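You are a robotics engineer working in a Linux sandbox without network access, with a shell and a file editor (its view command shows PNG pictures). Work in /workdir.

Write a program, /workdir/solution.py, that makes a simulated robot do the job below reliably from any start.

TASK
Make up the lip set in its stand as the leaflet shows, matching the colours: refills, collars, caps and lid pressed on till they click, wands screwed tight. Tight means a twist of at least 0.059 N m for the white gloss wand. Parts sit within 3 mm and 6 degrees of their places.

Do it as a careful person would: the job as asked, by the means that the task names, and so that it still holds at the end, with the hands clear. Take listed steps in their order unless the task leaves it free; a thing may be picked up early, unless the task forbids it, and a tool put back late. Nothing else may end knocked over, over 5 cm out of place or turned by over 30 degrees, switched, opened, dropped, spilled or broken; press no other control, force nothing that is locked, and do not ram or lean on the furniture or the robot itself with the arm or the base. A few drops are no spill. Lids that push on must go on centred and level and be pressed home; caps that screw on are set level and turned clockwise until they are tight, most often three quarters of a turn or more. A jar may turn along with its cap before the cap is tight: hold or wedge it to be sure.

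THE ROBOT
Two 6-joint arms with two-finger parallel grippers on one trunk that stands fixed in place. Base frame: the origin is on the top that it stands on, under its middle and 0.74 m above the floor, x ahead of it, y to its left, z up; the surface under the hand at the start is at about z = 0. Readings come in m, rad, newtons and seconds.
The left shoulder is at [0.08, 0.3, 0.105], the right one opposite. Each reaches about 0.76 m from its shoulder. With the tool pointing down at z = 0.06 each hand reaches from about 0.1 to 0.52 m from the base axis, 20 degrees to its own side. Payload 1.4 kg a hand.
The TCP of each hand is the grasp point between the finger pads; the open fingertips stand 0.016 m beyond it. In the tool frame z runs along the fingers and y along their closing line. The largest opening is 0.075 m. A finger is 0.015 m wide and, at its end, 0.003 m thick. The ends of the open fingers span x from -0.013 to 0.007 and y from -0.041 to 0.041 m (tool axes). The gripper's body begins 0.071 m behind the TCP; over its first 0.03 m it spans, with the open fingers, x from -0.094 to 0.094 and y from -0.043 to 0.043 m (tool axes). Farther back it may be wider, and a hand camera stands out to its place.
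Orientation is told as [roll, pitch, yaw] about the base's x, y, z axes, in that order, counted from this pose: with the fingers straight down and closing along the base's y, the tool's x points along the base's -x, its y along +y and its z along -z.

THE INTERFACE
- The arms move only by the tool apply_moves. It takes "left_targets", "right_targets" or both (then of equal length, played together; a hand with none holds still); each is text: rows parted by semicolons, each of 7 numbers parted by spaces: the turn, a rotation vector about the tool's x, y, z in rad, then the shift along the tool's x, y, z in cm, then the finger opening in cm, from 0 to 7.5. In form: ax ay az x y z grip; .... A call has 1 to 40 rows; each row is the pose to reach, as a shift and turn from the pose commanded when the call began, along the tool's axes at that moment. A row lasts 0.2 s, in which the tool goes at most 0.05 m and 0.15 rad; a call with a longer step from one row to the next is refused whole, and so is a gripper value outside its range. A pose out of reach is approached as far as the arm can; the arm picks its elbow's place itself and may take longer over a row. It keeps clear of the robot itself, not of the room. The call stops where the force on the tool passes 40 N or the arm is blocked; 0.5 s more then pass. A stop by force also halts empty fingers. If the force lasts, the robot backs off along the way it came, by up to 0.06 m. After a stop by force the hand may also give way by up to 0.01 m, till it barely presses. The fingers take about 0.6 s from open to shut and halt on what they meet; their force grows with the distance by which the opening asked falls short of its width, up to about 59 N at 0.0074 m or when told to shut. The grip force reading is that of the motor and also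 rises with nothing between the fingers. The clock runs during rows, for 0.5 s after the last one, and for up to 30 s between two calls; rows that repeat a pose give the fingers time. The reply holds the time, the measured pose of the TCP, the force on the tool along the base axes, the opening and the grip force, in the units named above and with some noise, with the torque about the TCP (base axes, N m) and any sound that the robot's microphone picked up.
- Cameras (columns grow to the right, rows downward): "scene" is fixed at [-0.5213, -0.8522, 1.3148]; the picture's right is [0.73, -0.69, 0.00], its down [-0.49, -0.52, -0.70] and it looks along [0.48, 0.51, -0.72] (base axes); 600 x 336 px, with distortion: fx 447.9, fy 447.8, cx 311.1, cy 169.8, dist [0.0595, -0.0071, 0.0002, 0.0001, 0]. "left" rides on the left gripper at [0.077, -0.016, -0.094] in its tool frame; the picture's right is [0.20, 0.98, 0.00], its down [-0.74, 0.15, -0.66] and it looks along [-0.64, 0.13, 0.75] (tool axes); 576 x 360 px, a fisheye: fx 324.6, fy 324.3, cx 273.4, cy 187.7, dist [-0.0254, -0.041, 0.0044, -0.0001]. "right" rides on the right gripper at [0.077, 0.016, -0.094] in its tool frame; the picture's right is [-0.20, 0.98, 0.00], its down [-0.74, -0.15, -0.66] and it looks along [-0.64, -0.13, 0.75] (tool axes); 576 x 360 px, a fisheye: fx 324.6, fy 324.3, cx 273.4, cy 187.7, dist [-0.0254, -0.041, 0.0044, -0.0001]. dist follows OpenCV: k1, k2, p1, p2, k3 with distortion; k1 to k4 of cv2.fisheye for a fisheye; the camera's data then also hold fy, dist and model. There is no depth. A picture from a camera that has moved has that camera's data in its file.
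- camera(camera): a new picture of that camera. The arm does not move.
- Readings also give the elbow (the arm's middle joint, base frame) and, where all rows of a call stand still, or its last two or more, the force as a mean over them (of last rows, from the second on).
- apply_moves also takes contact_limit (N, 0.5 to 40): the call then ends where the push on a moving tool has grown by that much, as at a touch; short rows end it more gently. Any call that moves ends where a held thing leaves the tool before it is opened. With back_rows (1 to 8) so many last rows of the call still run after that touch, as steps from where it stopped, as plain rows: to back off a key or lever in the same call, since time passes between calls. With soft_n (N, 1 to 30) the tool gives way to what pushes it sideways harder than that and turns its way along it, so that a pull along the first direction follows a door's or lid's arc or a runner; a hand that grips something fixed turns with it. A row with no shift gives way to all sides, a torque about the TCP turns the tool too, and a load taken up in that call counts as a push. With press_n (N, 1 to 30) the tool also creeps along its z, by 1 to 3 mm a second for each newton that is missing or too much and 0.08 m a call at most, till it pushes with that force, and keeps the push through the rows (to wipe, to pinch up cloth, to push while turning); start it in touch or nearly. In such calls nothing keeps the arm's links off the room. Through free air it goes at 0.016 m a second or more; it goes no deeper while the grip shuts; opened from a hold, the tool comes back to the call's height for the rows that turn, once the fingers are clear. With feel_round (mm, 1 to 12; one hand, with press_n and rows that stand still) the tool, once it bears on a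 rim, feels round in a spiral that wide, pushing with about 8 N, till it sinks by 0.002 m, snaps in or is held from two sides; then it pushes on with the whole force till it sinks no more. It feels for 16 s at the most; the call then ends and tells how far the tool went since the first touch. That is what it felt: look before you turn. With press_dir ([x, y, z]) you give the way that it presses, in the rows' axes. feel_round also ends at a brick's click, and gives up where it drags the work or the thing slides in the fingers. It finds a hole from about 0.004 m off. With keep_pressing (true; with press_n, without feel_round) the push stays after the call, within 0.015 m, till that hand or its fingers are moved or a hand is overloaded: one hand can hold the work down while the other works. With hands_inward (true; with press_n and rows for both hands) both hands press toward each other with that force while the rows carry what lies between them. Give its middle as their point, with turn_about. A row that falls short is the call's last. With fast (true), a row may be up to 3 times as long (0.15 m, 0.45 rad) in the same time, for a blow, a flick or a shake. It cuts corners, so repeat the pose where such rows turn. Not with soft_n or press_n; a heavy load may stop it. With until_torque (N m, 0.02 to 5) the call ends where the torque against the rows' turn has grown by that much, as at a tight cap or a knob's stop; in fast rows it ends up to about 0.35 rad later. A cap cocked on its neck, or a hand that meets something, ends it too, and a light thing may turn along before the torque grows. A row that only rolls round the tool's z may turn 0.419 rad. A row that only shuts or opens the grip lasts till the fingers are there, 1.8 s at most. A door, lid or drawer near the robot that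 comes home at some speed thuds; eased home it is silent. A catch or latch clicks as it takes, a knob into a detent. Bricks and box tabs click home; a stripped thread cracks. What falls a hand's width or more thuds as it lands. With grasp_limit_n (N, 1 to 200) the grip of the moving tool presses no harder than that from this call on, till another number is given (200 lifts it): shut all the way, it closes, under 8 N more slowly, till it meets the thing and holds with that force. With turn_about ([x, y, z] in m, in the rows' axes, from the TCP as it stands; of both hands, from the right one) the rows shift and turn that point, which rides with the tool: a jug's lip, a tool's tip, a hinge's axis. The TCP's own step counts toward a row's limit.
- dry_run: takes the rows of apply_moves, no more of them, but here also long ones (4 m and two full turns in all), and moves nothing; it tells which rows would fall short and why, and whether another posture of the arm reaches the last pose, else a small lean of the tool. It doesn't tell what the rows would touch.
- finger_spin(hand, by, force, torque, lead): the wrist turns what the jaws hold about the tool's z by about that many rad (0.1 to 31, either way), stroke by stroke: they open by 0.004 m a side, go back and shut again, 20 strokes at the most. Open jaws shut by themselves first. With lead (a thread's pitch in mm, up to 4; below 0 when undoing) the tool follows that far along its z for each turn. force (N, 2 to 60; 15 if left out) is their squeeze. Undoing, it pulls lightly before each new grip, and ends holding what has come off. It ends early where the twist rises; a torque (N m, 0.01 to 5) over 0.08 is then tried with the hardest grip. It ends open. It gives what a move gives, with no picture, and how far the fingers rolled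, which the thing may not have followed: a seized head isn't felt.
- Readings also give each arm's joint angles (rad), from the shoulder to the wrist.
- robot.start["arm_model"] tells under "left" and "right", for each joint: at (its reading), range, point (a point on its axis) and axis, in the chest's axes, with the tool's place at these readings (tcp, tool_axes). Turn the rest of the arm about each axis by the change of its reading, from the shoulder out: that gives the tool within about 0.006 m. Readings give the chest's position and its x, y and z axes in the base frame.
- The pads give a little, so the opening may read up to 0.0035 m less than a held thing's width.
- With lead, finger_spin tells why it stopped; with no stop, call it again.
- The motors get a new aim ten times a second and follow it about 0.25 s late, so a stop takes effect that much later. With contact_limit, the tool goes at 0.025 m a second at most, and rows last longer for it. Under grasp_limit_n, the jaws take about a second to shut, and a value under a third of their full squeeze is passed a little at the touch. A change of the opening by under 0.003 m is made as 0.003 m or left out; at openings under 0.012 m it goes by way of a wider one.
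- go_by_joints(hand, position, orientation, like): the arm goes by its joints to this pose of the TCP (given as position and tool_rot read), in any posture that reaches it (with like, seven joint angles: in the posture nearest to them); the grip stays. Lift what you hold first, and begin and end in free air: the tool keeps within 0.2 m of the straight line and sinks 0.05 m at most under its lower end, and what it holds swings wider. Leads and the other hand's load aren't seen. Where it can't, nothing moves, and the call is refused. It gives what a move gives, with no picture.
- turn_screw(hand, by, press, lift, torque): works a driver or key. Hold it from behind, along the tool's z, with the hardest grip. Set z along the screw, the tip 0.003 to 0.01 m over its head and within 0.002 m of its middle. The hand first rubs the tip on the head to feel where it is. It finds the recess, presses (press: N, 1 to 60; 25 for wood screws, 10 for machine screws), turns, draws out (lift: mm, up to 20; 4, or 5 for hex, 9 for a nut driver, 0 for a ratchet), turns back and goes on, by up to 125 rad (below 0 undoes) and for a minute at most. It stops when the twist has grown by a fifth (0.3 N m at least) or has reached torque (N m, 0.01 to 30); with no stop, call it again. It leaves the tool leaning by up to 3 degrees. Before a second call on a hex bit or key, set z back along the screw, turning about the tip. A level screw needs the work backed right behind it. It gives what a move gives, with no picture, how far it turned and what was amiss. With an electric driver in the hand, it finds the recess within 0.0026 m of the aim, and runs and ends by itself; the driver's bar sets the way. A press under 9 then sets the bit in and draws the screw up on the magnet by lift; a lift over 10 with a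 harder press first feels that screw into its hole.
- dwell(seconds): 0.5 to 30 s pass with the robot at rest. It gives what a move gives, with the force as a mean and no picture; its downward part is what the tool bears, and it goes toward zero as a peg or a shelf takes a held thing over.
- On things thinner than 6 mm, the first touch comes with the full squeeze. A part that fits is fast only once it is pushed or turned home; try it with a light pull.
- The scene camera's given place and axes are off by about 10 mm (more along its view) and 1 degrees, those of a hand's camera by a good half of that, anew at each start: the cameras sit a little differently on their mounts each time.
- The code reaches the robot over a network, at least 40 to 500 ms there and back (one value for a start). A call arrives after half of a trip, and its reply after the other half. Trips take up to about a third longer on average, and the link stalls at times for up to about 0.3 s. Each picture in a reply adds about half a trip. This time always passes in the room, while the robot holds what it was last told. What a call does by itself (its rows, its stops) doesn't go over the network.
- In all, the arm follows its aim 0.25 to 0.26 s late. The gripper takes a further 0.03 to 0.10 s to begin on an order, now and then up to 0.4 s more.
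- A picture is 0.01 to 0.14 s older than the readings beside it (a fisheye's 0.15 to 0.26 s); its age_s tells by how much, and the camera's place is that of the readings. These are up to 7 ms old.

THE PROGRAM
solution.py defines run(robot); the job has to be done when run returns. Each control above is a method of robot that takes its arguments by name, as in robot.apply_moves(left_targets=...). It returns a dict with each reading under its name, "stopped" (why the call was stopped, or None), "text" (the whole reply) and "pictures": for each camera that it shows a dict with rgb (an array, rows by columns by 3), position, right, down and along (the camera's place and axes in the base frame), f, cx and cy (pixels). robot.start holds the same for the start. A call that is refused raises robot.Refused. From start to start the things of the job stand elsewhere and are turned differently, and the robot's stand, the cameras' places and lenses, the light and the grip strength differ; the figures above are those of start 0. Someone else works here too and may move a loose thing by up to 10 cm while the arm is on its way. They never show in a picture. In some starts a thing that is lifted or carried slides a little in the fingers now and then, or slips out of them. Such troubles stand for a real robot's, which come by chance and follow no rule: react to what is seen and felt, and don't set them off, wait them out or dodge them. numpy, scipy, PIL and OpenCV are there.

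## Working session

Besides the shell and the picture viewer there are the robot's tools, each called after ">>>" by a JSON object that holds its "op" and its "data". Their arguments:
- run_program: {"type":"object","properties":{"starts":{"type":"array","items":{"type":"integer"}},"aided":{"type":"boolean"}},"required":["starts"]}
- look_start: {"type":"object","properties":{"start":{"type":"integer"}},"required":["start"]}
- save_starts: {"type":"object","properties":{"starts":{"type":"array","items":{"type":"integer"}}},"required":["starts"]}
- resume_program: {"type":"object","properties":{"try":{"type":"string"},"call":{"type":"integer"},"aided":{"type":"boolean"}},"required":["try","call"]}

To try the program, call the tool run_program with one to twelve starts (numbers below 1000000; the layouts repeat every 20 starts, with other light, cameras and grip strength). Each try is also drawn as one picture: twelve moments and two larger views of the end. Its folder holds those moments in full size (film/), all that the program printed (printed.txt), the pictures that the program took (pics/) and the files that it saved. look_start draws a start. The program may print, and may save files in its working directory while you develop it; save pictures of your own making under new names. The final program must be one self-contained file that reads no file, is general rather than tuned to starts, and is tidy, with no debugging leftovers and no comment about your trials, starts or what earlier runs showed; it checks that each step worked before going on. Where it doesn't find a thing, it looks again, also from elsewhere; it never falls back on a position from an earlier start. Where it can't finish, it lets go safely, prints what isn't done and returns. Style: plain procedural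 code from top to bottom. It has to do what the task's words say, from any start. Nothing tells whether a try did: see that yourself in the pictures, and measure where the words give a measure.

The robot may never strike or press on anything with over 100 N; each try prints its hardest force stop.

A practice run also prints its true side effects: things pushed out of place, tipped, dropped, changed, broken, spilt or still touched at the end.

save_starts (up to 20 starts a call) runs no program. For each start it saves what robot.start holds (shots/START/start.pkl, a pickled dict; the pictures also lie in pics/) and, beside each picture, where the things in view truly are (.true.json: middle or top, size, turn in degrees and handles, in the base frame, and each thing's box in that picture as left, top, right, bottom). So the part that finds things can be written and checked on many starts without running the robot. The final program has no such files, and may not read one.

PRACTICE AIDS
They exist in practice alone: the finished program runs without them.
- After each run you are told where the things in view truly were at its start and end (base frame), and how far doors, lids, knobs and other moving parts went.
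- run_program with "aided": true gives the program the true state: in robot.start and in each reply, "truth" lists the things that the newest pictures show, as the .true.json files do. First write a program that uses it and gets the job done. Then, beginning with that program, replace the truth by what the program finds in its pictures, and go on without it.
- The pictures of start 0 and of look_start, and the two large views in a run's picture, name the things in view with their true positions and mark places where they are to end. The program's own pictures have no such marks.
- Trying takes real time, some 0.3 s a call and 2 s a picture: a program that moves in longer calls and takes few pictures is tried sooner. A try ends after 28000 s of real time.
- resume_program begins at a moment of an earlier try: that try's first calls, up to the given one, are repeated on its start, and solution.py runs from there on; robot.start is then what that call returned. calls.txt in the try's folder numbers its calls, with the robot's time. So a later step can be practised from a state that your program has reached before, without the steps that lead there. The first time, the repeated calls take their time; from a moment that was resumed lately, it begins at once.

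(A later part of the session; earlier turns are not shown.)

```bash
cd /workdir && cat src/b_move.py src/c_see.py
```

```text
# ---------------------------------------------------------------- moving

def unsettle(arm, spread):
    world.cov[arm.slots, arm.slots][DRIFT, DRIFT] += np.diag(np.square(spread * np.ones(6)))


def read(reply):
    """Takes in the readings of both arms. What is known of an arm's errors fades as it moves."""
    world.reply = reply
    for arm in world.arms:
        roll, pitch, yaw = reply[f'{arm.name}_tool_rot']
        arm.reading = pose(reply[f'{arm.name}_position'], about(2, yaw) @ about(1, pitch) @ about(0, roll) @ DOWN)
        q = solve_joints(arm, arm.reading)
        moved = np.zeros(6) if arm.q is None else q - arm.q
        arm.q, arm.gap = q, reply[f'{arm.name}_finger_gap']
        keep = np.exp(-norm(moved) / 2)
        fade = np.ones(len(world.x))
        fade[arm.slots][DRIFT] = keep
        world.x *= fade
        world.cov *= np.outer(fade, fade)
        unsettle(arm, np.hypot(DRIFT_SPREAD * np.sqrt(1 - keep ** 2) * (norm(moved) > .01),
                               np.minimum(.3 * abs(moved), .0012)))
    return reply


def send(arm, aims, **options):
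    """Plays joint aims as rows, adding rows where a step would be too long."""
    start, rows = inv(arm.commanded), []
    for aim in aims:
        step = untwist(inv(chain(arm, arm.aim)[0]) @ chain(arm, aim)[0])
        count = int(max(norm(step[:3]) / .13, norm(step[3:]) / .04)) + 1
        rows += list(np.linspace(arm.aim, aim, count + 1)[1:])
        arm.aim = aim.copy()
    for first in range(0, len(rows), 40):
        tools = [chain(arm, np.clip(q, LOWEST + .002, HIGHEST - .002))[0] for q in rows[first:first + 40]]
        text = ';'.join(' '.join(f'{v:.5f}' for v in np.r_[untwist(start @ tool) * [1, 1, 1, 100, 100, 100],
                                                          arm.opening * 100]) for tool in tools)
        reply = read(world.robot.apply_moves(**{f'{arm.name}_targets': text}, **options))
        world.heard += reply['text'].count('snap')
        arm.commanded, start = tools[-1], inv(tools[-1])
        if reply['stopped']:
            arm.commanded, arm.aim = arm.reading, arm.q.copy()
            unsettle(arm, .003)
            break
    return reply


def resting_aim(arm, q=None):
    """The aim that pulls no joint either way."""
    return (arm.q if q is None else q) + arm.lead.mean(0)


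def follow(arm, path, least=.002):
    """Goes through joint readings, each aim leading by the joint's friction; shorter moves are left out."""
    aims, last, way = [], arm.q.copy(), np.zeros(6)
    for q in path:
        moving = abs(q - last) > least
        way = np.where(moving, np.sign(q - last), way)
        last = np.where(moving, q, last)
        aims.append(last + np.choose(way.astype(int) + 1, [arm.lead[0], arm.lead.mean(0), arm.lead[1]]))
    reply = send(arm, aims + aims[-1:] * 2 + [resting_aim(arm, last)])
    arm.side_of_play = np.where(way != 0, way, arm.side_of_play)
    if reply['stopped']:
        raise Setback(f'the {arm.name} arm was stopped: {reply["stopped"]}')
    for j in np.flatnonzero(way):
        row = int(way[j] > 0)
        learnt = arm.lead[row, j] + .4 * np.clip(last[j] - arm.q[j], -.008, .008)
        arm.lead[row, j] = np.clip(learnt, LEAD[row, j] - .015, LEAD[row, j] + .015)


def line(start, end, step=.02):
    """Poses along a straight line."""
    turn = Rotation.from_matrix(end[:3, :3] @ start[:3, :3].T).as_rotvec()
    shift = end[:3, 3] - start[:3, 3]
    count = int(max(norm(shift) / step, norm(turn) / .12)) + 1
    return [pose(start[:3, 3] + shift * k, Rotation.from_rotvec(turn * k).as_matrix() @ start[:3, :3])
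            for k in np.arange(1, count + 1) / count]


def glide(arm, tool, step=.02):
    follow(arm, [joints_for(arm, each) for each in line(tool_of(arm), tool, step)])


def reach(arm, tool, within=1.2 * MM, step=.02):
    """Glides to a pose and corrects until the tool is there."""
    for _ in range(4):
        miss = untwist(inv(tool_of(arm)) @ tool)
        if norm(miss[3:]) < within and norm(miss[:3]) < within * 10:
            break
        glide(arm, tool, step)


def set_fingers(arm, opening, **options):
    arm.opening = opening
    return send(arm, [arm.aim] * 2, **options)


def hand_pose(at, yaw, tilt):
    """The tool at a point, its fingers leaning by tilt away from its camera."""
    return pose(at, about(2, yaw) @ about(1, -tilt) @ DOWN)


def bearing(arm, at):
    return np.arctan2(at[1] - arm.shoulder[1], at[0] - arm.shoulder[0])


def tilt_of(tool):
    return np.arctan2(-tool[2, 0], -tool[2, 2])


def reachable_pose(arm, at, yaw, tilt):
    """The hand's pose with at least this tilt that the arm can take."""
    while tilt < 70 * DEG and joint_room(joints_for(arm, hand_pose(at, yaw, tilt))) < .05:
        tilt += 2 * DEG
    return hand_pose(at, yaw, tilt)


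def travel(arm, goal, height):
    """Goes up to a height, across and down to the goal."""
    start = tool_of(arm)
    ends = []
    for tool in (start, goal):
        out = tool[:3, 3] - arm.shoulder
        ends.append(np.array([bearing(arm, tool[:3, 3]), np.hypot(out[0], out[1]), tool[2, 3],
                              wrapped(yaw_of(tool) - bearing(arm, tool[:3, 3])), tilt_of(tool)]))
    tops = [np.where(np.arange(5) == 2, np.maximum(end, height), end) for end in ends]
    path = []
    for a, b, step in ((ends[0], tops[0], .025), (tops[0], tops[1], .035), (tops[1], ends[1], .025)):
        count = int(max(norm((b - a)[:3] * [a[1], 1, 1]) / step, abs(b - a)[3:].max() / .12) + .9)
        for swing, out, z, yaw, tilt in np.linspace(a, b, count + 1)[1:]:
            at = np.r_[arm.shoulder[:2] + out * np.array([np.cos(swing), np.sin(swing)]), z]
            path.append(joints_for(arm, reachable_pose(arm, at, swing + yaw, tilt)))
        path += path[-1:]
    follow(arm, path[:-2] + [joints_for(arm, goal)])


def lookout(arm, out, inward):
    """A pose high over the table, so far out from the shoulder and swung inward by so many degrees."""
    swing = -arm.side * inward * DEG
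    return reachable_pose(arm, np.r_[arm.shoulder[:2] + out * np.array([np.cos(swing), np.sin(swing)]), CRUISE], swing, 0)


def park(arm):
    if norm(tool_of(arm)[:3, 3] - lookout(arm, .22, -35)[:3, 3]) > .03:
        travel(arm, lookout(arm, .22, -35), CRUISE)


def take_command(arm):
    """Lifts the hand by its joints, after which the commanded pose is known."""
    tool = reachable_pose(arm, arm.reading[:3, 3] + [0, 0, .02], yaw_of(arm.reading), 0)
    roll_pitch_yaw = Rotation.from_matrix(tool[:3, :3] @ DOWN).as_euler('xyz')
    read(world.robot.go_by_joints(hand=arm.name, position=tool[:3, 3].tolist(), orientation=roll_pitch_yaw.tolist()))
    arm.commanded, arm.aim = tool, solve_joints(arm, tool)


# ---------------------------------------------------------------- shapes as the camera sees them

def dots(a, b, spacing):
    """Points along a straight edge, with its direction."""
    a, b = np.array(a, float), np.array(b, float)
    count = max(2, round(norm(b - a) / spacing))
    share = .5 + .92 * ((np.arange(count)[:, None] + .5) / count - .5)
    return np.hstack([(a + (b - a) * share) * MM, np.tile((b - a) / norm(b - a), (count, 1))])


def corners(x, y, half_x, half_y, z):
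    return [(x + i * half_x, y + j * half_y, z) for i, j in ((-1, -1), (1, -1), (1, 1), (-1, 1))]


def outline(points, spacing):
    return np.vstack([dots(a, b, spacing) for a, b in zip(points, points[1:] + points[:1])])


def ring(radius, z):
    angle = np.linspace(0, 2 * np.pi, int(12 + 1.5 * radius), endpoint=False)
    cos, sin = np.cos(angle), np.sin(angle)
    return np.c_[radius * cos * MM, radius * sin * MM, np.full_like(cos, z * MM), -sin, cos, 0 * cos]


def fixed_edges(kind):
    edges, pieces = [], PIECES[kind]
    for i, (form, a, b, foot, top, _) in enumerate(pieces):
        if form == 'box':
            spacing = 6 if kind == 'stand' else 3.5
            low, high = corners(0, 0, a, b, foot), corners(0, 0, a, b, top)
            edges.append(outline(high, spacing))
            if kind != 'stand':
                edges += [outline(low, spacing)] + [dots(p, q, 4) for p, q in zip(low, high)]
        else:
            if i == 0 or pieces[i - 1][2] != a:
                edges.append(ring(a, foot))
            if kind != 'refill' or i == 0:
                edges.append(ring(b, top))
    if kind in BORES:
        edges.append(ring(BORES[kind], pieces[-1][4]))
    if kind == 'stand':
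        edges += [outline(corners(x, y, 9, 3, 30), 4) for x, y in MARKS]
    return np.vstack(edges)


def solids(kind):
    out = []
    for form, a, b, foot, top, _ in PIECES[kind]:
        if form == 'box':
            out.append(hull(np.array(corners(0, 0, a, b, foot) + corners(0, 0, a, b, top)) * MM))
        else:
            angle = np.arange(20) * np.pi / 10
            out.append(hull([np.array([r * np.cos(t), r * np.sin(t), z]) * MM
                             for t in angle for r, z in ((a, foot), (b, top))]))
    return out


EDGES = {kind: fixed_edges(kind) for kind in PIECES}
SOLIDS = {kind: solids(kind) for kind in PIECES}
RIMS = {colour: outline(corners(x, y, width / 2, width / 2, 30), 3.5) for colour, (x, y, width) in POCKETS.items()}

# A finger's outline (mm): x, distance from its pad's plane, z. First the one on the camera's side.
FINGERS = np.array([[[3.6, .1, 16.2], [5.4, 2.3, 14.7], [5.3, 7.2, -12.6], [5.2, 24.6, -54.3],
                     [5.4, 24.5, -60.7], [-10.4, -.1, 14], [-54.1, 1, -46.6]],
                    [[4, .3, 15.8], [5.6, 2.4, 14.8], [5.7, 7.1, -12.4], [5.8, 22.5, -49.5],
                     [4.4, 23.9, -60.7], [-8.3, .3, 15.3], [-54.5, .6, -46.2]]])
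FINGER_SOLIDS = [
    [[4, 0, 16.2], [5.5, 2.4, 15], [-9.4, 0, 15], [-9.4, 1.5, 14], [5.5, 0, -12.6], [5.5, 7.2, -12.6], [-29.5, 0, -12.6]],
    [[5.5, 0, -12.6], [5.5, 7.2, -12.6], [-29.5, 0, -12.6], [5.5, 24.6, -54], [5.5, 0, -75], [5.5, 24.6, -75],
     [-54.5, 0, -46.5], [-75, 0, -75], [-75, 20, -75]],
    [[-58, 0, -43], [-96, 0, -54], [-96, 24, -54], [-96, 0, -75], [-96, 24, -75], [-58, 0, -75]]]


def on_finger(points, sign, gap):
    return np.array(points, float) * [1, sign, 1] + [0, sign * gap / MM / 2, 0]


def finger_edges(arm):
    edges = []
    for finger, sign in zip(FINGERS, (-arm.side, arm.side)):
        p = on_finger(finger, sign, arm.gap)
        edges += [dots(p[a], p[b], spacing) for a, b, spacing in ((1, 2, 3), (2, 3, 3), (3, 4, 3), (5, 6, 5), (0, 5, 4))]
    return np.vstack(edges)


def block(xs, ys, zs):
    return hull(np.array(list(product(xs, ys, zs))) * MM)


def gripper_solids(gap):
    fingers = [hull(on_finger(piece, sign, gap) * MM) for piece in FINGER_SOLIDS for sign in (-1, 1)]
    return fingers + [block((-96, 7), (-45, 45), (-64, -200))]


def edges_of(kind, eye):
    """Edge points and directions in a thing's own frame, with the outlines of round pieces as seen from eye."""
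    edges, toward, away = [EDGES[kind]], np.arctan2(eye[1], eye[0]), np.hypot(eye[0], eye[1]) / MM
    for form, a, b, foot, top, _ in PIECES[kind]:
        if form == 'round':
            aside = np.arccos(np.clip((a + (b - a) / (top - foot) * (eye[2] / MM - foot)) / max(away, 1e-6), -1, 1))
            for t in (toward + aside, toward - aside):
                cos, sin = np.cos(t), np.sin(t)
                edges.append(dots((a * cos, a * sin, foot), (b * cos, b * sin, top), 2.5))
    if kind == 'stand':
        filled = [t.colour for t in world.things if t.parent is not None and t.parent.kind == 'stand']
        edges += [rim for colour, rim in RIMS.items() if colour not in filled]
    return np.vstack(edges)


# ---------------------------------------------------------------- pictures

def take_picture(arm, shot=None):
    shot = shot or world.robot.camera(camera=arm.name)['pictures'][arm.name]
    rgb = cv2.GaussianBlur(shot['rgb'].astype(np.float32), (0, 0), .6)
    smooth = cv2.GaussianBlur(np.sqrt(rgb + 10), (0, 0), .8)
    du, dv = (cv2.Sobel(smooth, cv2.CV_32F, *order, ksize=3) for order in ((1, 0), (0, 1)))
    uu, uv, vv = (cv2.transform(a * b, np.ones((1, 3))) for a, b in ((du, du), (du, dv), (dv, dv)))
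    scale = max(.5, 3 * float(np.sqrt(np.median((uu + vv)[::4, ::4]))))
    across = [np.sqrt(np.maximum(uu * np.float32(np.cos(t) ** 2) + uv * np.float32(np.sin(2 * t))
                                 + vv * np.float32(np.sin(t) ** 2), 0)) for t in np.arange(8) * np.pi / 8]
    sharp = [np.maximum(across[k] - across[k - 4], 0) for k in range(8)]
    sharp = [m / (m + 2 * scale) for m in sharp]
    wide = [cv2.GaussianBlur(m, (0, 0), 2) for m in sharp]
    grain = float(np.median(norm(rgb[::3, 2::3] - rgb[::3, :-2:3], axis=2)))
    return Bag(arm=arm, rgb=rgb, sharp=np.array(sharp), wide=np.array(wide), grain=max(grain, 1.5),
               focal=np.array([shot['f'], shot['fy']]), centre=np.array([shot['cx'], shot['cy']]),
               dist=np.array(shot['dist']), size=np.array(rgb.shape[1::-1]))


def project(pic, points):
    off = np.maximum(np.hypot(points[..., 0], points[..., 1]), 1e-12)
    angle = np.minimum(np.arctan2(off, points[..., 2]), 1.3)
    bent = angle * (1 + angle ** 2 * np.polyval(pic.dist[::-1], angle ** 2))
    return points[..., :2] * (bent / off)[..., None] * pic.focal + pic.centre


def in_picture(pic, pixels, border=5):
    return (((pixels > border) & (pixels < pic.size - 1 - border)).all(-1)
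            & (norm(pixels - pic.centre, axis=-1) < .94 * pic.focal[0]))


def sample(image, pixels):
    flat = pixels.astype(np.float32).reshape(len(pixels), -1, 2)
    out = cv2.remap(image, flat, None, cv2.INTER_LINEAR, borderMode=cv2.BORDER_REPLICATE)
    return out.reshape(pixels.shape[:-1] + image.shape[2:])


def screens(arm):
    """All that may hide something from the arm's camera: owner, frame (from the camera's), solids, bounding ball."""
    return [(None, mount_of(arm), gripper_solids(arm.gap), None)] + screens_of(world.things, camera_of(arm))


def screens_of(things, camera):
    out = []
    for thing in things:
        frame, top = inv(place_of(thing)) @ camera, PIECES[thing.kind][-1][4] * MM
        radius = np.hypot(top / 2, 1.42 * max(piece[1] for piece in PIECES[thing.kind]) * MM) + 2 * MM
        out.append((thing, frame, SOLIDS[thing.kind], (mapped(inv(frame), (0, 0, top / 2)), radius)))
    return out


def in_sight(points, owner, blockers):
    """Which of a thing's points (camera frame) nothing hides."""
    clear = np.ones(len(points), bool)
    rays = points / norm(points, axis=1, keepdims=True)
    for thing, frame, pieces, ball in blockers:
        near = clear if ball is None else clear & (ball[0] @ ball[0] - (rays @ ball[0]) ** 2 < ball[1] ** 2)
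        if near.any():
            margin = -.25 * MM if thing is owner else .8 * MM
            own = mapped(frame, points[near])
            clear[near] = ~np.any([hides(planes, frame[:3, 3], own, margin) for planes in pieces], axis=0)
    return clear


def seen_edges(pic, thing, blockers):
    """The edges of a thing that should show in the picture, in its own frame."""
    if thing.kind == 'arm':
        return finger_edges(thing)
    frame = inv(camera_of(pic.arm)) @ place_of(thing)
    edges = edges_of(thing.kind, inv(frame)[:3, 3])
    edges = edges[edges[:, 2] >= thing.sunk_to - 1e-6]
    edges = edges[in_picture(pic, project(pic, mapped(frame, edges[:, :3])))]
    return edges[in_sight(mapped(frame, edges[:, :3]), thing, blockers)]


def drawn(pic, thing, edges):
    """Pixels and normals of edge points, and how the pixels move with the thing's twist before the camera."""
    frame = inv(camera_of(pic.arm)) @ place_of(thing)
    points = mapped(frame, edges[:, :3])
    pixels = project(pic, points)
    shift = np.stack([project(pic, points + step) - pixels for step in np.eye(3) * 1e-6], 2) / 1e-6
    along = np.einsum('nij,nj->ni', shift, edges[:, 3:] @ frame[:3, :3].T)
    normals = along[:, ::-1] * [1, -1] / np.maximum(norm(along, axis=1, keepdims=True), 1e-9)
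    return pixels, normals, np.concatenate([np.cross(points[:, None], shift), shift], 2)


def find_edges(pic, pixels, normals, reach_px):
    """How far along its normal each point's edge lies, and a weight for its contrast."""
    steps = np.arange(-reach_px - 1.5, reach_px + 1.6, .5)
    centres = pixels[:, None] + normals[:, None] * steps[:, None]
    aside = normals[:, None, ::-1] * [1, -1]
    profile = sum(sample(pic.rgb, centres + k * aside) for k in (-1.5, 0, 1.5)) / 3
    slope = norm(profile[:, 3:] - profile[:, :-3], axis=2)
    steps = (steps[3:] + steps[:-3]) / 2
    peak = (slope[:, 1:-1] >= slope[:, :-2]) & (slope[:, 1:-1] > slope[:, 2:])
    merit = peak * np.sqrt(slope[:, 1:-1]) * np.exp(-(steps[1:-1] / reach_px) ** 2)
    best, rows = merit.argmax(1) + 1, np.arange(len(pixels))
    before, top, after = (slope[rows, best + k] for k in (-1, 0, 1))
    offset = steps[best] + .25 * (before - after) / np.minimum(before - 2 * top + after, -1e-6)
    weight = np.clip((top - 1.2 * pic.grain) / (3 * pic.grain), 0, 1) * (merit.max(1) > 0) * in_picture(pic, pixels, 2)
    return np.where(weight > 0, offset, 0), weight


# ---------------------------------------------------------------- fitting the state to a picture

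def edge_score(maps, pixels, normals):
    """Mean edge strength under sets of edge points (the last axis but one)."""
    facing = np.round(np.arctan2(normals[..., 1], normals[..., 0]) * 8 / np.pi).astype(int) % 8
    u = np.clip(pixels[..., 0] + .5, 0, maps.shape[2] - 1).astype(np.int32)
    v = np.clip(pixels[..., 1] + .5, 0, maps.shape[1] - 1).astype(np.int32)
    return maps[facing, v, u].mean(-1)


def search(pic, group, root, rounds):
    """Tries out the ways in which the picture of a group is most in doubt, and moves the state to the best.

    root is a square root of the state's covariance; what is left of it is returned.
    """
    for _ in range(rounds):
        moves = motion_in_view(pic.arm, [thing for thing, _ in group])
        parts = [drawn(pic, thing, edges) for thing, edges in group]
        thin = slice(None, None, sum(len(edges) for _, edges in group) // 160 + 1)
        pixels, normals = (np.vstack([part[k] for part in parts])[thin] for k in (0, 1))
        flow = np.concatenate([part[2] @ (move @ root) for part, move in zip(parts, moves)])[thin]
        _, sizes, ways = np.linalg.svd(np.einsum('ni,nis->ns', normals, flow), full_matrices=False)
        sizes, ways = sizes[:3] / np.sqrt(len(pixels)), ways[:3]
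        if sizes[0] < .6:
            break
        step = max(.9, np.prod(6.4 * np.maximum(sizes, .3)) ** (1 / 3) / 24)
        ticks = [np.arange(-int(3.2 * size / step), int(3.2 * size / step) + 1) * step / max(size, 1e-9) for size in sizes]
        tries = np.stack(np.meshgrid(*ticks), -1).reshape(-1, 3).astype(np.float32)
        shifts = (tries @ (flow @ ways.T).reshape(-1, 3).T.astype(np.float32)).reshape(len(tries), -1, 2)
        score = edge_score(pic.wide if sizes[0] > 2 else pic.sharp, pixels.astype(np.float32) + shifts, normals)
        best = tries[(score * (1 - .012 * (tries ** 2).sum(1))).argmax()]
        world.x = world.x + root @ (best @ ways)
        root = root - (root @ ways.T) * (1 - np.minimum(1, max(step, .25 * sizes[0]) * .55 / np.maximum(sizes, 1e-9))) @ ways
    return root


def square_root(cov):
    values, vectors = np.linalg.eigh(cov)
    kept = values > 1e-14
    return vectors[:, kept] * np.sqrt(values[kept])


def refine(pic, group, prior, root, reach_px):
    """One pass of the filter's update from the edges near the drawn ones. Returns the covariance after it."""
    moves = motion_in_view(pic.arm, [thing for thing, _ in group])
    found = []
    for (thing, edges), move in zip(group, moves):
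        pixels, normals, flow = drawn(pic, thing, edges)
        outward = pixels - pixels.mean(0)
        bias = np.c_[.15 * normals, .35 * (normals * outward).sum(1) / norm(outward, axis=1).mean()]
        found.append((thing, np.einsum('ni,nis->ns', normals, flow), move, bias, *find_edges(pic, pixels, normals, reach_px)))
    start = world.x
    for _ in range(3):
        grip, pull = np.eye(root.shape[1]), 0
        for thing, slopes, move, bias, offset, weight in found:
            left = offset - slopes @ (move @ (world.x - start))
            thing.support = np.mean((abs(left) < .9) * np.minimum(1, 2 * weight))
            trust = weight / (1 + (left / (.3 * reach_px)) ** 2) ** 2 / .4 ** 2
            # All edges of one thing share a small bias in place and size, which their number does not average out.
            both = np.c_[slopes, bias, offset + slopes @ (move @ (start - prior))]
            sums = both.T @ (both * trust[:, None])
            sums -= sums[:, 6:9] @ np.linalg.solve(sums[6:9, 6:9] + np.eye(3), sums[6:9])
            lever = move @ root
            grip = grip + lever.T @ sums[:6, :6] @ lever
            pull = pull + lever.T @ sums[:6, 9]
        world.x = prior + root @ np.linalg.solve(grip, pull)
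    return root @ np.linalg.solve(grip, root.T)


def visible_group(pic, things):
    blockers = screens(pic.arm)
    group = [(thing, seen_edges(pic, thing, blockers)) for thing in things]
    return [(thing, edges) for thing, edges in group if len(edges) >= (60 if thing.kind == 'stand' else 14)]


def fit(pic, things):
    """Corrects the state by a picture, noting the things that showed and those that should have but did not.

    Returns the share of the standing things' edges that were found.
    """
    prior, root, pic.missing = world.x.copy(), square_root(world.cov), []
    group = visible_group(pic, things)
    standing = [each for each in group if not rides_on(each[0], pic.arm)]
    rest = search(pic, standing, root, 3) if standing else root
    for each in sorted(group, key=lambda each: -len(each[1])):
        rest = search(pic, [each], rest, 2)
    cov, group = world.cov, visible_group(pic, things)
    for reach_px in (3, 2, 2, 1.5):
        if not group:
            world.x, cov = prior, world.cov
            break
        cov = refine(pic, group, prior, root, reach_px)
        if reach_px == 2:
            pic.missing += [t for t, _ in group if t.kind != 'arm' and t.support < (.4 if t.kind == 'stand' else .25)]
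            group = [each for each in group if not among(each[0], pic.missing)]
    world.cov, pic.shown = cov, [thing for thing, _ in group]
    return np.average([t.support for t, _ in standing], weights=[len(edges) for _, edges in standing]) if standing else 1.


def among(thing, things):
    return any(thing is other for other in things)


def look(arm, pic=None):
    """Takes a picture and fits the state to it, with more doubt about the arm if the picture fits badly."""
    pic, trials = pic or take_picture(arm), []
    for thing in world.things:
        if thing.parent is None:
            loosen(thing, [0, 0, .002, .00015, .00015, 0])
    things = [t for t in world.things if not any(rides_on(t, other) for other in world.arms if other is not arm)]
    x, cov = world.x, world.cov
    for doubt in (0, .012, .03):
        world.x, world.cov = x.copy(), cov.copy()
        unsettle(arm, doubt)
        trials.append((fit(pic, things) - 8 * doubt, world.x, world.cov, pic.shown, pic.missing, [t.support for t in things]))
        if trials[-1][0] > .5:
            break
    pic.share, world.x, world.cov, pic.shown, pic.missing, supports = max(trials, key=lambda trial: trial[0])
    pic.trials = len(trials)
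    for thing, support in zip(things, supports):
        thing.support = support
    return pic


def wake(robot):
    """Sets up the state, takes command of both arms and finds how their cameras sit from the fingers' outlines."""
    world.__dict__.update(robot=robot, x=np.zeros(0), cov=np.zeros((0, 0)), things=[], lost=[], fixtures=[], heard=0)
    world.arms = [new_arm('left', 1), new_arm('right', -1)]
    read(robot.start)
    for arm in world.arms:
        fit(take_picture(arm, robot.start['pictures'][arm.name]), [arm])
```

```bash
cd /workdir && cat src/d_plan.py src/e_find.py
```

```text
# ---------------------------------------------------------------- planning a grip

def things_of(kind):
    return [thing for thing in world.things if thing.kind == kind]


def grip_of(kind, tilt):
    """The tool's pose in the frame of a part that it grips at this tilt."""
    height = GRIPS[kind][0] * MM + .007 * np.sin(tilt) + .005 * np.cos(tilt)
    return hand_pose((0, 0, height), 0, tilt) @ pose(-PAD)


def open_width(kind):
    return (GRIPS[kind][1] + 14) * MM


def square_to(frame, yaw, kind):
    """An upright frame at the same place, turned to the yaw or, for a square part, as near to it as its faces allow."""
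    return upright(frame[:3, 3], yaw + wrapped(yaw_of(frame) - yaw, np.pi / 2) * (kind in SQUARE))


def mouth_on(holder, thing):
    """The mouth that takes the thing, in the holder's frame."""
    x, y, _ = POCKETS[thing.colour] if holder.kind == 'stand' else (0, 0, 0)
    return pose((x * MM, y * MM, FITS[thing.kind].mouth))


def low_side(arm, mouth, kind):
    """The side of a part that goes in first: toward the shoulder, for a square one the nearest corner."""
    angle = bearing(arm, mouth[:3, 3])
    if kind in SQUARE:
        angle += wrapped(yaw_of(mouth) + np.pi / 4 - angle, np.pi / 2)
    return -np.array([np.cos(angle), np.sin(angle), 0])


def leaning(frame, low, angle):
    """A frame tipped about its origin so that its side toward low sinks."""
    return pose(frame[:3, 3], Rotation.from_rotvec(np.cross((0, 0, angle), low)).as_matrix() @ frame[:3, :3])


def surroundings(arm, thing, holder, around):
    """What a hand that works on a thing has to keep clear of: its own solids, the things near, and points on them."""
    camera = block((63, 103), np.array([-20, 20]) - 16 * arm.side, (-121, -81))
    hand = gripper_solids(open_width(thing.kind)) + gripper_solids(GRIPS[thing.kind][1] * MM)[:-1] + [camera]
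    near = [t for t in world.things if t is not thing and t.kind != 'stand' and not (holder and holder.kind != 'stand' and rides_on(t, holder))
            and norm(place_of(t)[:2, 3] - around[:2]) < .2]
    points = [mapped(place_of(t), EDGES[t.kind][::2, :3]) for t in near] + [world.fixtures]
    return hand, near, np.vstack(points)


def pose_cost(arm, tools, target, hand, near, points):
    """How awkward it is to work on a target point through these poses of the tool, of which the first is the lowest."""
    rooms = [joint_room(joints_for(arm, tool)) for tool in tools]
    camera = tools[1] @ arm.mount
    if min(rooms) < .04 or (tools[0] @ arm.mount)[2, 3] < .055:
        return np.inf
    own = np.vstack([mapped(inv(tool), points) for tool in tools[:2]])
    own = own[(own[:, 2] < .03) & (abs(own[:, 1]) < .07)]
    clear = min((own @ planes[:, :3].T + planes[:, 3]).max(1).min(initial=1) for planes in hand)
    spots = mapped(inv(camera), target + np.array(corners(0, 0, .006, .006, 0)))
    hidden = 1 - in_sight(spots, None, screens_of(near, camera)).mean()
    askew = wrapped(yaw_of(tools[0]) - bearing(arm, target))
    return (max(0, .009 - clear) / .003) ** 2 + 4 * hidden + .7 * askew ** 2 + 8 * max(0, .15 - min(rooms))


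def best_yaws(arm, thing, frame, holder, tilts):
    """For each tilt the cost and the best yaw of the hand to take a thing from a frame, or to fit it into a holder's mouth."""
    kind, scene = thing.kind, surroundings(arm, thing, holder, frame[:3, 3])
    yaws = bearing(arm, frame[:3, 3]) + np.linspace(-1, 1, 11) * 100 * DEG
    places = {round(yaw_of(place), 3): place for place in (square_to(frame, yaw, kind) for yaw in yaws)}.values()
    out = []
    for tilt in tilts:
        options = []
        for place in places:
            if holder is None:
                stations = [place, place, raised(place, lift_of(thing))]
            else:
                fit = FITS[kind]
                stations = [raised(place, -fit.depth), leaning(place, low_side(arm, place, kind), fit.lean), raised(place, fit.over)]
            tools = [station @ grip_of(kind, tilt) for station in stations]
            options.append((pose_cost(arm, tools, frame[:3, 3] + [0, 0, thing.sunk_to * (holder is None)], *scene), yaw_of(place)))
        out.append(min(options))
    return np.array(out)


def lift_of(thing):
    """How far a thing has to rise to be free."""
    return thing.sunk_to + .008


TILTS = np.arange(4, 41, 4) * DEG


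def best_move(arm, picks, puts):
    costs = picks[:, 0] + puts[:, 0] + (TILTS / (20 * DEG)) ** 3 + .3 * (TILTS < 6 * DEG)
    best = costs.argmin()
    return Bag(arm=arm, cost=costs[best], tilt=TILTS[best], pick_yaw=picks[best, 1], put_yaw=puts[best, 1], spot=None)


def free_spots(thing):
    """Places where a part can be set down: where parts stood on the trays, and on the table between the trays."""
    parts = [t for t in world.things if t.kind != 'stand']
    spots = [np.r_[t.home[:2, 3], TRAY] for t in parts if t.kind not in ('wand', 'refill')]
    spots += [np.array([x, y, 0]) for x in np.arange(.18, .4, .04) for y in np.arange(-.16, .17, .04)
              if min(norm(t.home[:2, 3] - (x, y)) for t in parts) > .11]
    stand = inv(place_of(things_of('stand')[0]))
    return [spot for spot in spots if (abs(mapped(stand, spot)[:2]) > (.15, .095)).any()
            and all(norm(place_of(t)[:2, 3] - spot[:2]) > .05 for t in parts)]


def plan(thing, holder):
    """The best way to bring a thing to its holder; if that is awkward, the first leg by way of the other arm."""
    mouth = place_of(holder) @ mouth_on(holder, thing)
    picks = [best_yaws(arm, thing, place_of(thing), None, TILTS) for arm in world.arms]
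    puts = [best_yaws(arm, thing, mouth, holder, TILTS) for arm in world.arms]
    best = min((best_move(*each) for each in zip(world.arms, picks, puts)), key=lambda move: move.cost)
    if best.cost > 5 and thing.kind != 'wand':
        first, second = (int(np.argmin([best_move(None, each, np.zeros_like(each)).cost for each in ends])) for ends in (picks, puts))
        arms = world.arms[first], world.arms[second]
        for spot in sorted(free_spots(thing), key=lambda spot: sum(norm(spot - arm.shoulder) ** 4 for arm in arms))[:4]:
            there = [best_yaws(arm, thing, upright(spot, 0), None, TILTS) for arm in arms]
            move = best_move(arms[0], picks[first], there[0])
            move.cost += best_move(arms[1], there[1], puts[second]).cost + 2
            if move.cost < best.cost:
                best, best.spot = move, spot
    if best.cost > 40:
        raise Setback(f'there is no room to handle the {label(thing)}')
    return best


def jobs():
    """The leaflet's steps in their order: the kind of part and the colour of the pocket where it belongs."""
    for kind in FITS:
        base = kind if FITS[kind].holder == 'stand' else FITS[kind].holder
        for colour in COLOURS[base]:
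            yield kind, colour


def holder_for(kind, colour):
    return next(t for t in things_of(FITS[kind].holder) if t.kind == 'stand' or t.colour == colour)


def part_for(kind, colour):
    """A loose part for the job; like parts are taken from left to right."""
    parts = [t for t in things_of(kind) if not t.done and (kind not in COLOURS or t.colour == colour)]
    return max(parts, key=lambda t: t.home[1, 3])


def note_fixtures():
    """Points on the leaflet, which leans back behind the trays."""
    back = np.median([t.home[0, 3] for t in things_of('cap') + things_of('wand')]) + .075
    middle = np.mean([t.home[1, 3] for t in things_of('cap') + things_of('wand')])
    world.fixtures = np.array([(back + .55 * z, middle + y, z) for z in np.arange(0, .2, .02) for y in np.arange(-.24, .25, .02)])


# ---------------------------------------------------------------- finding things

# Colours as logarithms: red over green, blue over green, and green over the picture's mean.
TONES = {'gold': (.22, -.52, -.1), 'white': (.05, -.05, .25), 'tray': (-.04, .06, -.55), 'green': (-.21, -.2, .06),
         'pink': (.59, .23, -.5), 'purple': (.54, .6, -1.15), 'red': (1.15, .16, -1.3), 'orange': (.64, -.48, -.57),
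         'brown': (.4, -.11, -.94), 'teal': (-.86, 0, -.3), 'stone': (.05, -.04, .7), 'wood': (.13, -.25, .2)}
# The share of a thing's edges that has to show for it to count as found.
ENOUGH = {'stand': .7, 'pot': .55, 'cap': .72, 'lid': .68, 'case': .63, 'tube': .6, 'wand': .72, 'refill': .58, 'collar': .72}
RANGE = .38
# Parts that wait in a holder: the height of their foot over the tray, and how much of them it hides.
RACKED = {'wand': (.006, .043), 'refill': (0, .008)}


def likeness(pic, colour):
    logs = np.log(pic.rgb + 8)
    tones = np.dstack([logs[..., 0] - logs[..., 1], logs[..., 2] - logs[..., 1], logs[..., 1] - np.log(pic.rgb[..., 1].mean() + 8)])
    spread = (.2 + .24 * abs(TONES[colour][0]), .15 if colour == 'white' else .21, 1.3 if colour in ('gold', 'tray') else .7)
    return (1 / (1 + (((tones - TONES[colour]) / spread) ** 2).sum(2) ** 2)).astype(np.float32)


def rays_of(pic, pixels):
    flat = (pixels - pic.centre) / pic.focal
    off, angles = np.maximum(norm(flat, axis=-1, keepdims=True), 1e-9), np.linspace(0, 1.3, 131)
    angle = np.interp(off, angles * (1 + angles ** 2 * np.polyval(pic.dist[::-1], angles ** 2)), angles)
    return np.concatenate([flat / off * np.sin(angle), np.cos(angle)], -1)


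def unexplained(pic):
    """A map of the pixels that show neither the fingers nor a known thing."""
    pixels = np.stack(np.meshgrid(np.arange(1, pic.size[0], 3), np.arange(1, pic.size[1], 3)), -1)
    free = in_sight(rays_of(pic, pixels).reshape(-1, 3), None, screens(pic.arm)).reshape(pixels.shape[:2])
    free = cv2.erode((free & in_picture(pic, pixels, 1)).astype(np.float32), np.ones((2, 2)))
    return cv2.resize(free, tuple(pic.size), interpolation=cv2.INTER_NEAREST)


def table_grid(step):
    return np.stack(np.meshgrid(np.arange(.06, .58, step), np.arange(-.62, .56, step), indexing='ij'), -1)


def stand_guesses(pic, free):
    """The places where the picture, seen from above, best matches the stand's top with its pockets."""
    step, grid = .004, table_grid(.004)
    pixels = project(pic, mapped(inv(camera_of(pic.arm)), np.dstack([grid, np.full(grid.shape[:2], top_of('stand'))])))
    bright = sample((2 * likeness(pic, 'stone') - 1) * free, pixels) * in_picture(pic, pixels)
    around = np.stack(np.meshgrid(*[np.arange(-36, 37) * step / MM] * 2, indexing='ij'), -1)
    guesses = []
    for yaw in np.arange(0, 360, 6) * DEG:
        own = around @ about(2, yaw)[:2, :2]
        beyond = (abs(own) - PIECES['stand'][0][1:3]).max(2)
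        template = np.where(beyond < 0, 1., -1. * (beyond < 24))
        for x, y, width in POCKETS.values():
            template[abs(own - (x, y)).max(2) < width / 2] = -2.
        match = cv2.filter2D(bright.astype(np.float32), -1, (template / abs(template).sum()).astype(np.float32))
        guesses.append((match.max(), upright((*grid.reshape(-1, 2)[match.argmax()], 0), yaw)))
    best = max(guesses, key=lambda guess: guess[0])[1]
    return [best, best @ upright((0, 0, 0), np.pi)]


def colour_points(thing):
    """By colour, points on the side of a part that faces along x, and points just beside it."""
    out = {}
    for form, a, b, foot, top, colour in PIECES[thing.kind]:
        if colour != 'grey' and top * MM > RACKED.get(thing.kind, (0, 0))[1] + .002:
            on, beside = out.setdefault(thing.colour if colour == 'own' else colour, ([], []))
            for share in (.2, .5, .8):
                radius, z = a + (b - a) * share * (form == 'round'), foot + (top - foot) * share
                on += [(radius * np.cos(turn), radius * np.sin(turn), z) for turn in (-.7, 0, .7)]
                beside += [(0, side * (radius * (1.4 if form == 'box' else 1) + 3.5), z) for side in (-1, 1)]
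            if foot == 0:
                beside += [(1.4 * a + 4, y * a, 0) for y in (-.5, .5)]
    radius = PIECES[thing.kind][-1][2]
    if thing.kind in ('collar', 'cap', 'lid', 'wand'):
        on += [(radius * .85 * np.cos(turn), radius * .85 * np.sin(turn), top) for turn in np.arange(8) * np.pi / 4]
    beside += [(-radius - 4, y * radius, top + 1) for y in (-.5, .5)]
    return {colour: [np.array(points) * MM for points in both] for colour, both in out.items()}


def colour_match(pic, thing, feet, maps, free):
    """How well the colours on and beside a part that stood at each of these points match the picture."""
    camera = camera_of(pic.arm)
    toward = (camera[:3, 3] - feet) * (1, 1, 0)
    toward /= norm(toward, axis=1, keepdims=True)
    axes = np.stack([toward, np.cross(UP, toward), np.broadcast_to(UP, toward.shape)], 1)
    shares = []
    for colour, both in colour_points(thing).items():
        on, beside = (project(pic, mapped(inv(camera), feet[:, None] + points @ axes)) for points in both)
        shown = np.maximum(sample(free, on).sum(1), .8 * on.shape[1])
        shares.append(sample(maps[colour], on).sum(1) / shown - .8 * sample(maps[colour], beside).mean(1))
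    radius = 1.4 * PIECES[thing.kind][-(thing.kind == 'wand')][1] * MM + .008
    around = [(radius * np.cos(turn), radius * np.sin(turn), thing.sunk_to * .8) for turn in np.linspace(-1.2, 1.2, 5)]
    ground = maps['tray'] if thing.kind == 'wand' else np.maximum(maps['tray'], maps['wood'])
    return np.mean(shares[:1] + shares, 0) * sample(ground, project(pic, mapped(inv(camera), feet[:, None] + around @ axes))).mean(1)


def part_guesses(pic, thing, maps, free):
    """The points on the table where the colours best match the part."""
    grid, camera = table_grid(.003), camera_of(pic.arm)
    feet = np.dstack([grid, np.full(grid.shape[:2], TRAY + RACKED.get(thing.kind, (0, 0))[0])])
    colour, (on, _) = next(iter(colour_points(thing).items()))
    middles = project(pic, mapped(inv(camera), feet + on[:, 2].mean() * UP))
    likely = (sample(cv2.dilate(maps[colour], np.ones((7, 7))), middles) > .55) & in_picture(pic, middles, 10)
    likely &= norm(grid - camera[:2, 3], axis=2) < RANGE
    if thing.home is not None:
        likely &= norm(grid - thing.local[:2, 3], axis=2) < .2
    score = np.zeros(likely.shape, np.float32)
    if likely.any():
        score[likely] = colour_match(pic, thing, feet[likely], maps, free)
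    peaks = (score > .15) & (score == cv2.dilate(score, np.ones((11, 11))))
    return feet[peaks][np.argsort(-score[peaks])[:8]]


def admit(pic, thing, places, doubt):
    """Fits a lost thing to the picture's edges near the best of some places, and keeps it there if they bear it out."""
    before, trials = (world.x.copy(), world.cov.copy(), thing.local), []
    riders = [t for t in world.lost if rides_on(t, thing)]
    world.things += riders
    nearby = np.zeros((len(world.x), 5))
    nearby[thing.slots][:5] = np.diag(doubt)
    for place in places:
        attach(thing, None, place, [0, 0, .3, .05, .05, .0005])
        group = visible_group(pic, [thing])
        if group:
            search(pic, group, nearby, 3)
            trials.append((edge_score(pic.sharp, *drawn(pic, *group[0])[:2]), place, world.x.copy()))
    thing.support = 0
    if trials:
        _, thing.local, world.x = max(trials, key=lambda trial: trial[0])
        prior, root = world.x.copy(), square_root(world.cov)
        prior[thing.slots] = 0
        for reach_px in (3, 2, 2, 1.5):
            group = visible_group(pic, [thing])
            if group:
                world.cov = refine(pic, group, prior, root, reach_px)
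        whole = seen_edges(pic, thing, screens_of([thing], camera_of(pic.arm)))
        thing.support *= min(1, sum(len(edges) for _, edges in group) / (.7 * len(whole) + 1))
    if thing.support < ENOUGH[thing.kind]:
        world.x, world.cov, thing.local = before
        del world.things[-len(riders):]
        return False
    world.lost = [t for t in world.lost if not among(t, riders)]
    thing.sightings = 1
    return True


def lose(thing):
    """Notes that a thing on the table is not where it was, nor what it carries."""
    thing.local = local_of(thing)
    world.x[thing.slots] = 0
    world.lost += [t for t in world.things if rides_on(t, thing)]
    world.things = [t for t in world.things if not rides_on(t, thing)]


def discover(pic):
    """Looks through a picture for the things whose places are not known, the plainest kinds first."""
    free, maps = unexplained(pic), {}
    for kind in ENOUGH:
        wanted = [t for t in world.lost if t.kind == kind and t.parent is None]
        if wanted and kind == 'stand':
            if admit(pic, wanted[0], stand_guesses(pic, free), [.03, .03, .04, .004, .004]):
                free = unexplained(pic)
            continue
        for thing in wanted:
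            maps = maps or {colour: likeness(pic, colour) for colour in TONES}
            thing.sunk_to = RACKED.get(kind, (0, 0))[1]
            yaws = np.arange(3 if kind in SQUARE else 1) * np.pi / 6
            for foot in part_guesses(pic, thing, {colour: each * free for colour, each in maps.items()}, free):
                if admit(pic, thing, [upright(foot, yaw) for yaw in yaws], [.02, .02, .1 * (kind in SQUARE), .002, .002]):
                    free = unexplained(pic)
                    break


def take_stock(pic):
    """Counts the things that a picture bears out, gives up those that it doesn't, and looks for the lost ones."""
    for thing in pic.shown + pic.missing:
        if thing.parent is None and norm((place_of(thing) - camera_of(pic.arm))[:2, 3]) < RANGE:
            thing.sightings += thing.support > .75 * ENOUGH[thing.kind]
            if thing.sightings > 1 and thing.home is None:
                thing.home = place_of(thing)
            if among(thing, pic.missing) or (thing.sightings < 2 and thing.support < .4):
                lose(thing)
    discover(pic)


def list_things():
    for kind in PIECES:
        for colour in COLOURS.get(kind, [PIECES[kind][0][5]] * (1 if kind in ('stand', 'lid') else 3)):
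            world.lost.append(Bag(kind=kind, colour=colour, slots=new_slots(np.zeros(6)), parent=None, local=np.eye(4),
                                  done=False, sunk_to=0., support=0., sightings=0, home=None))
```

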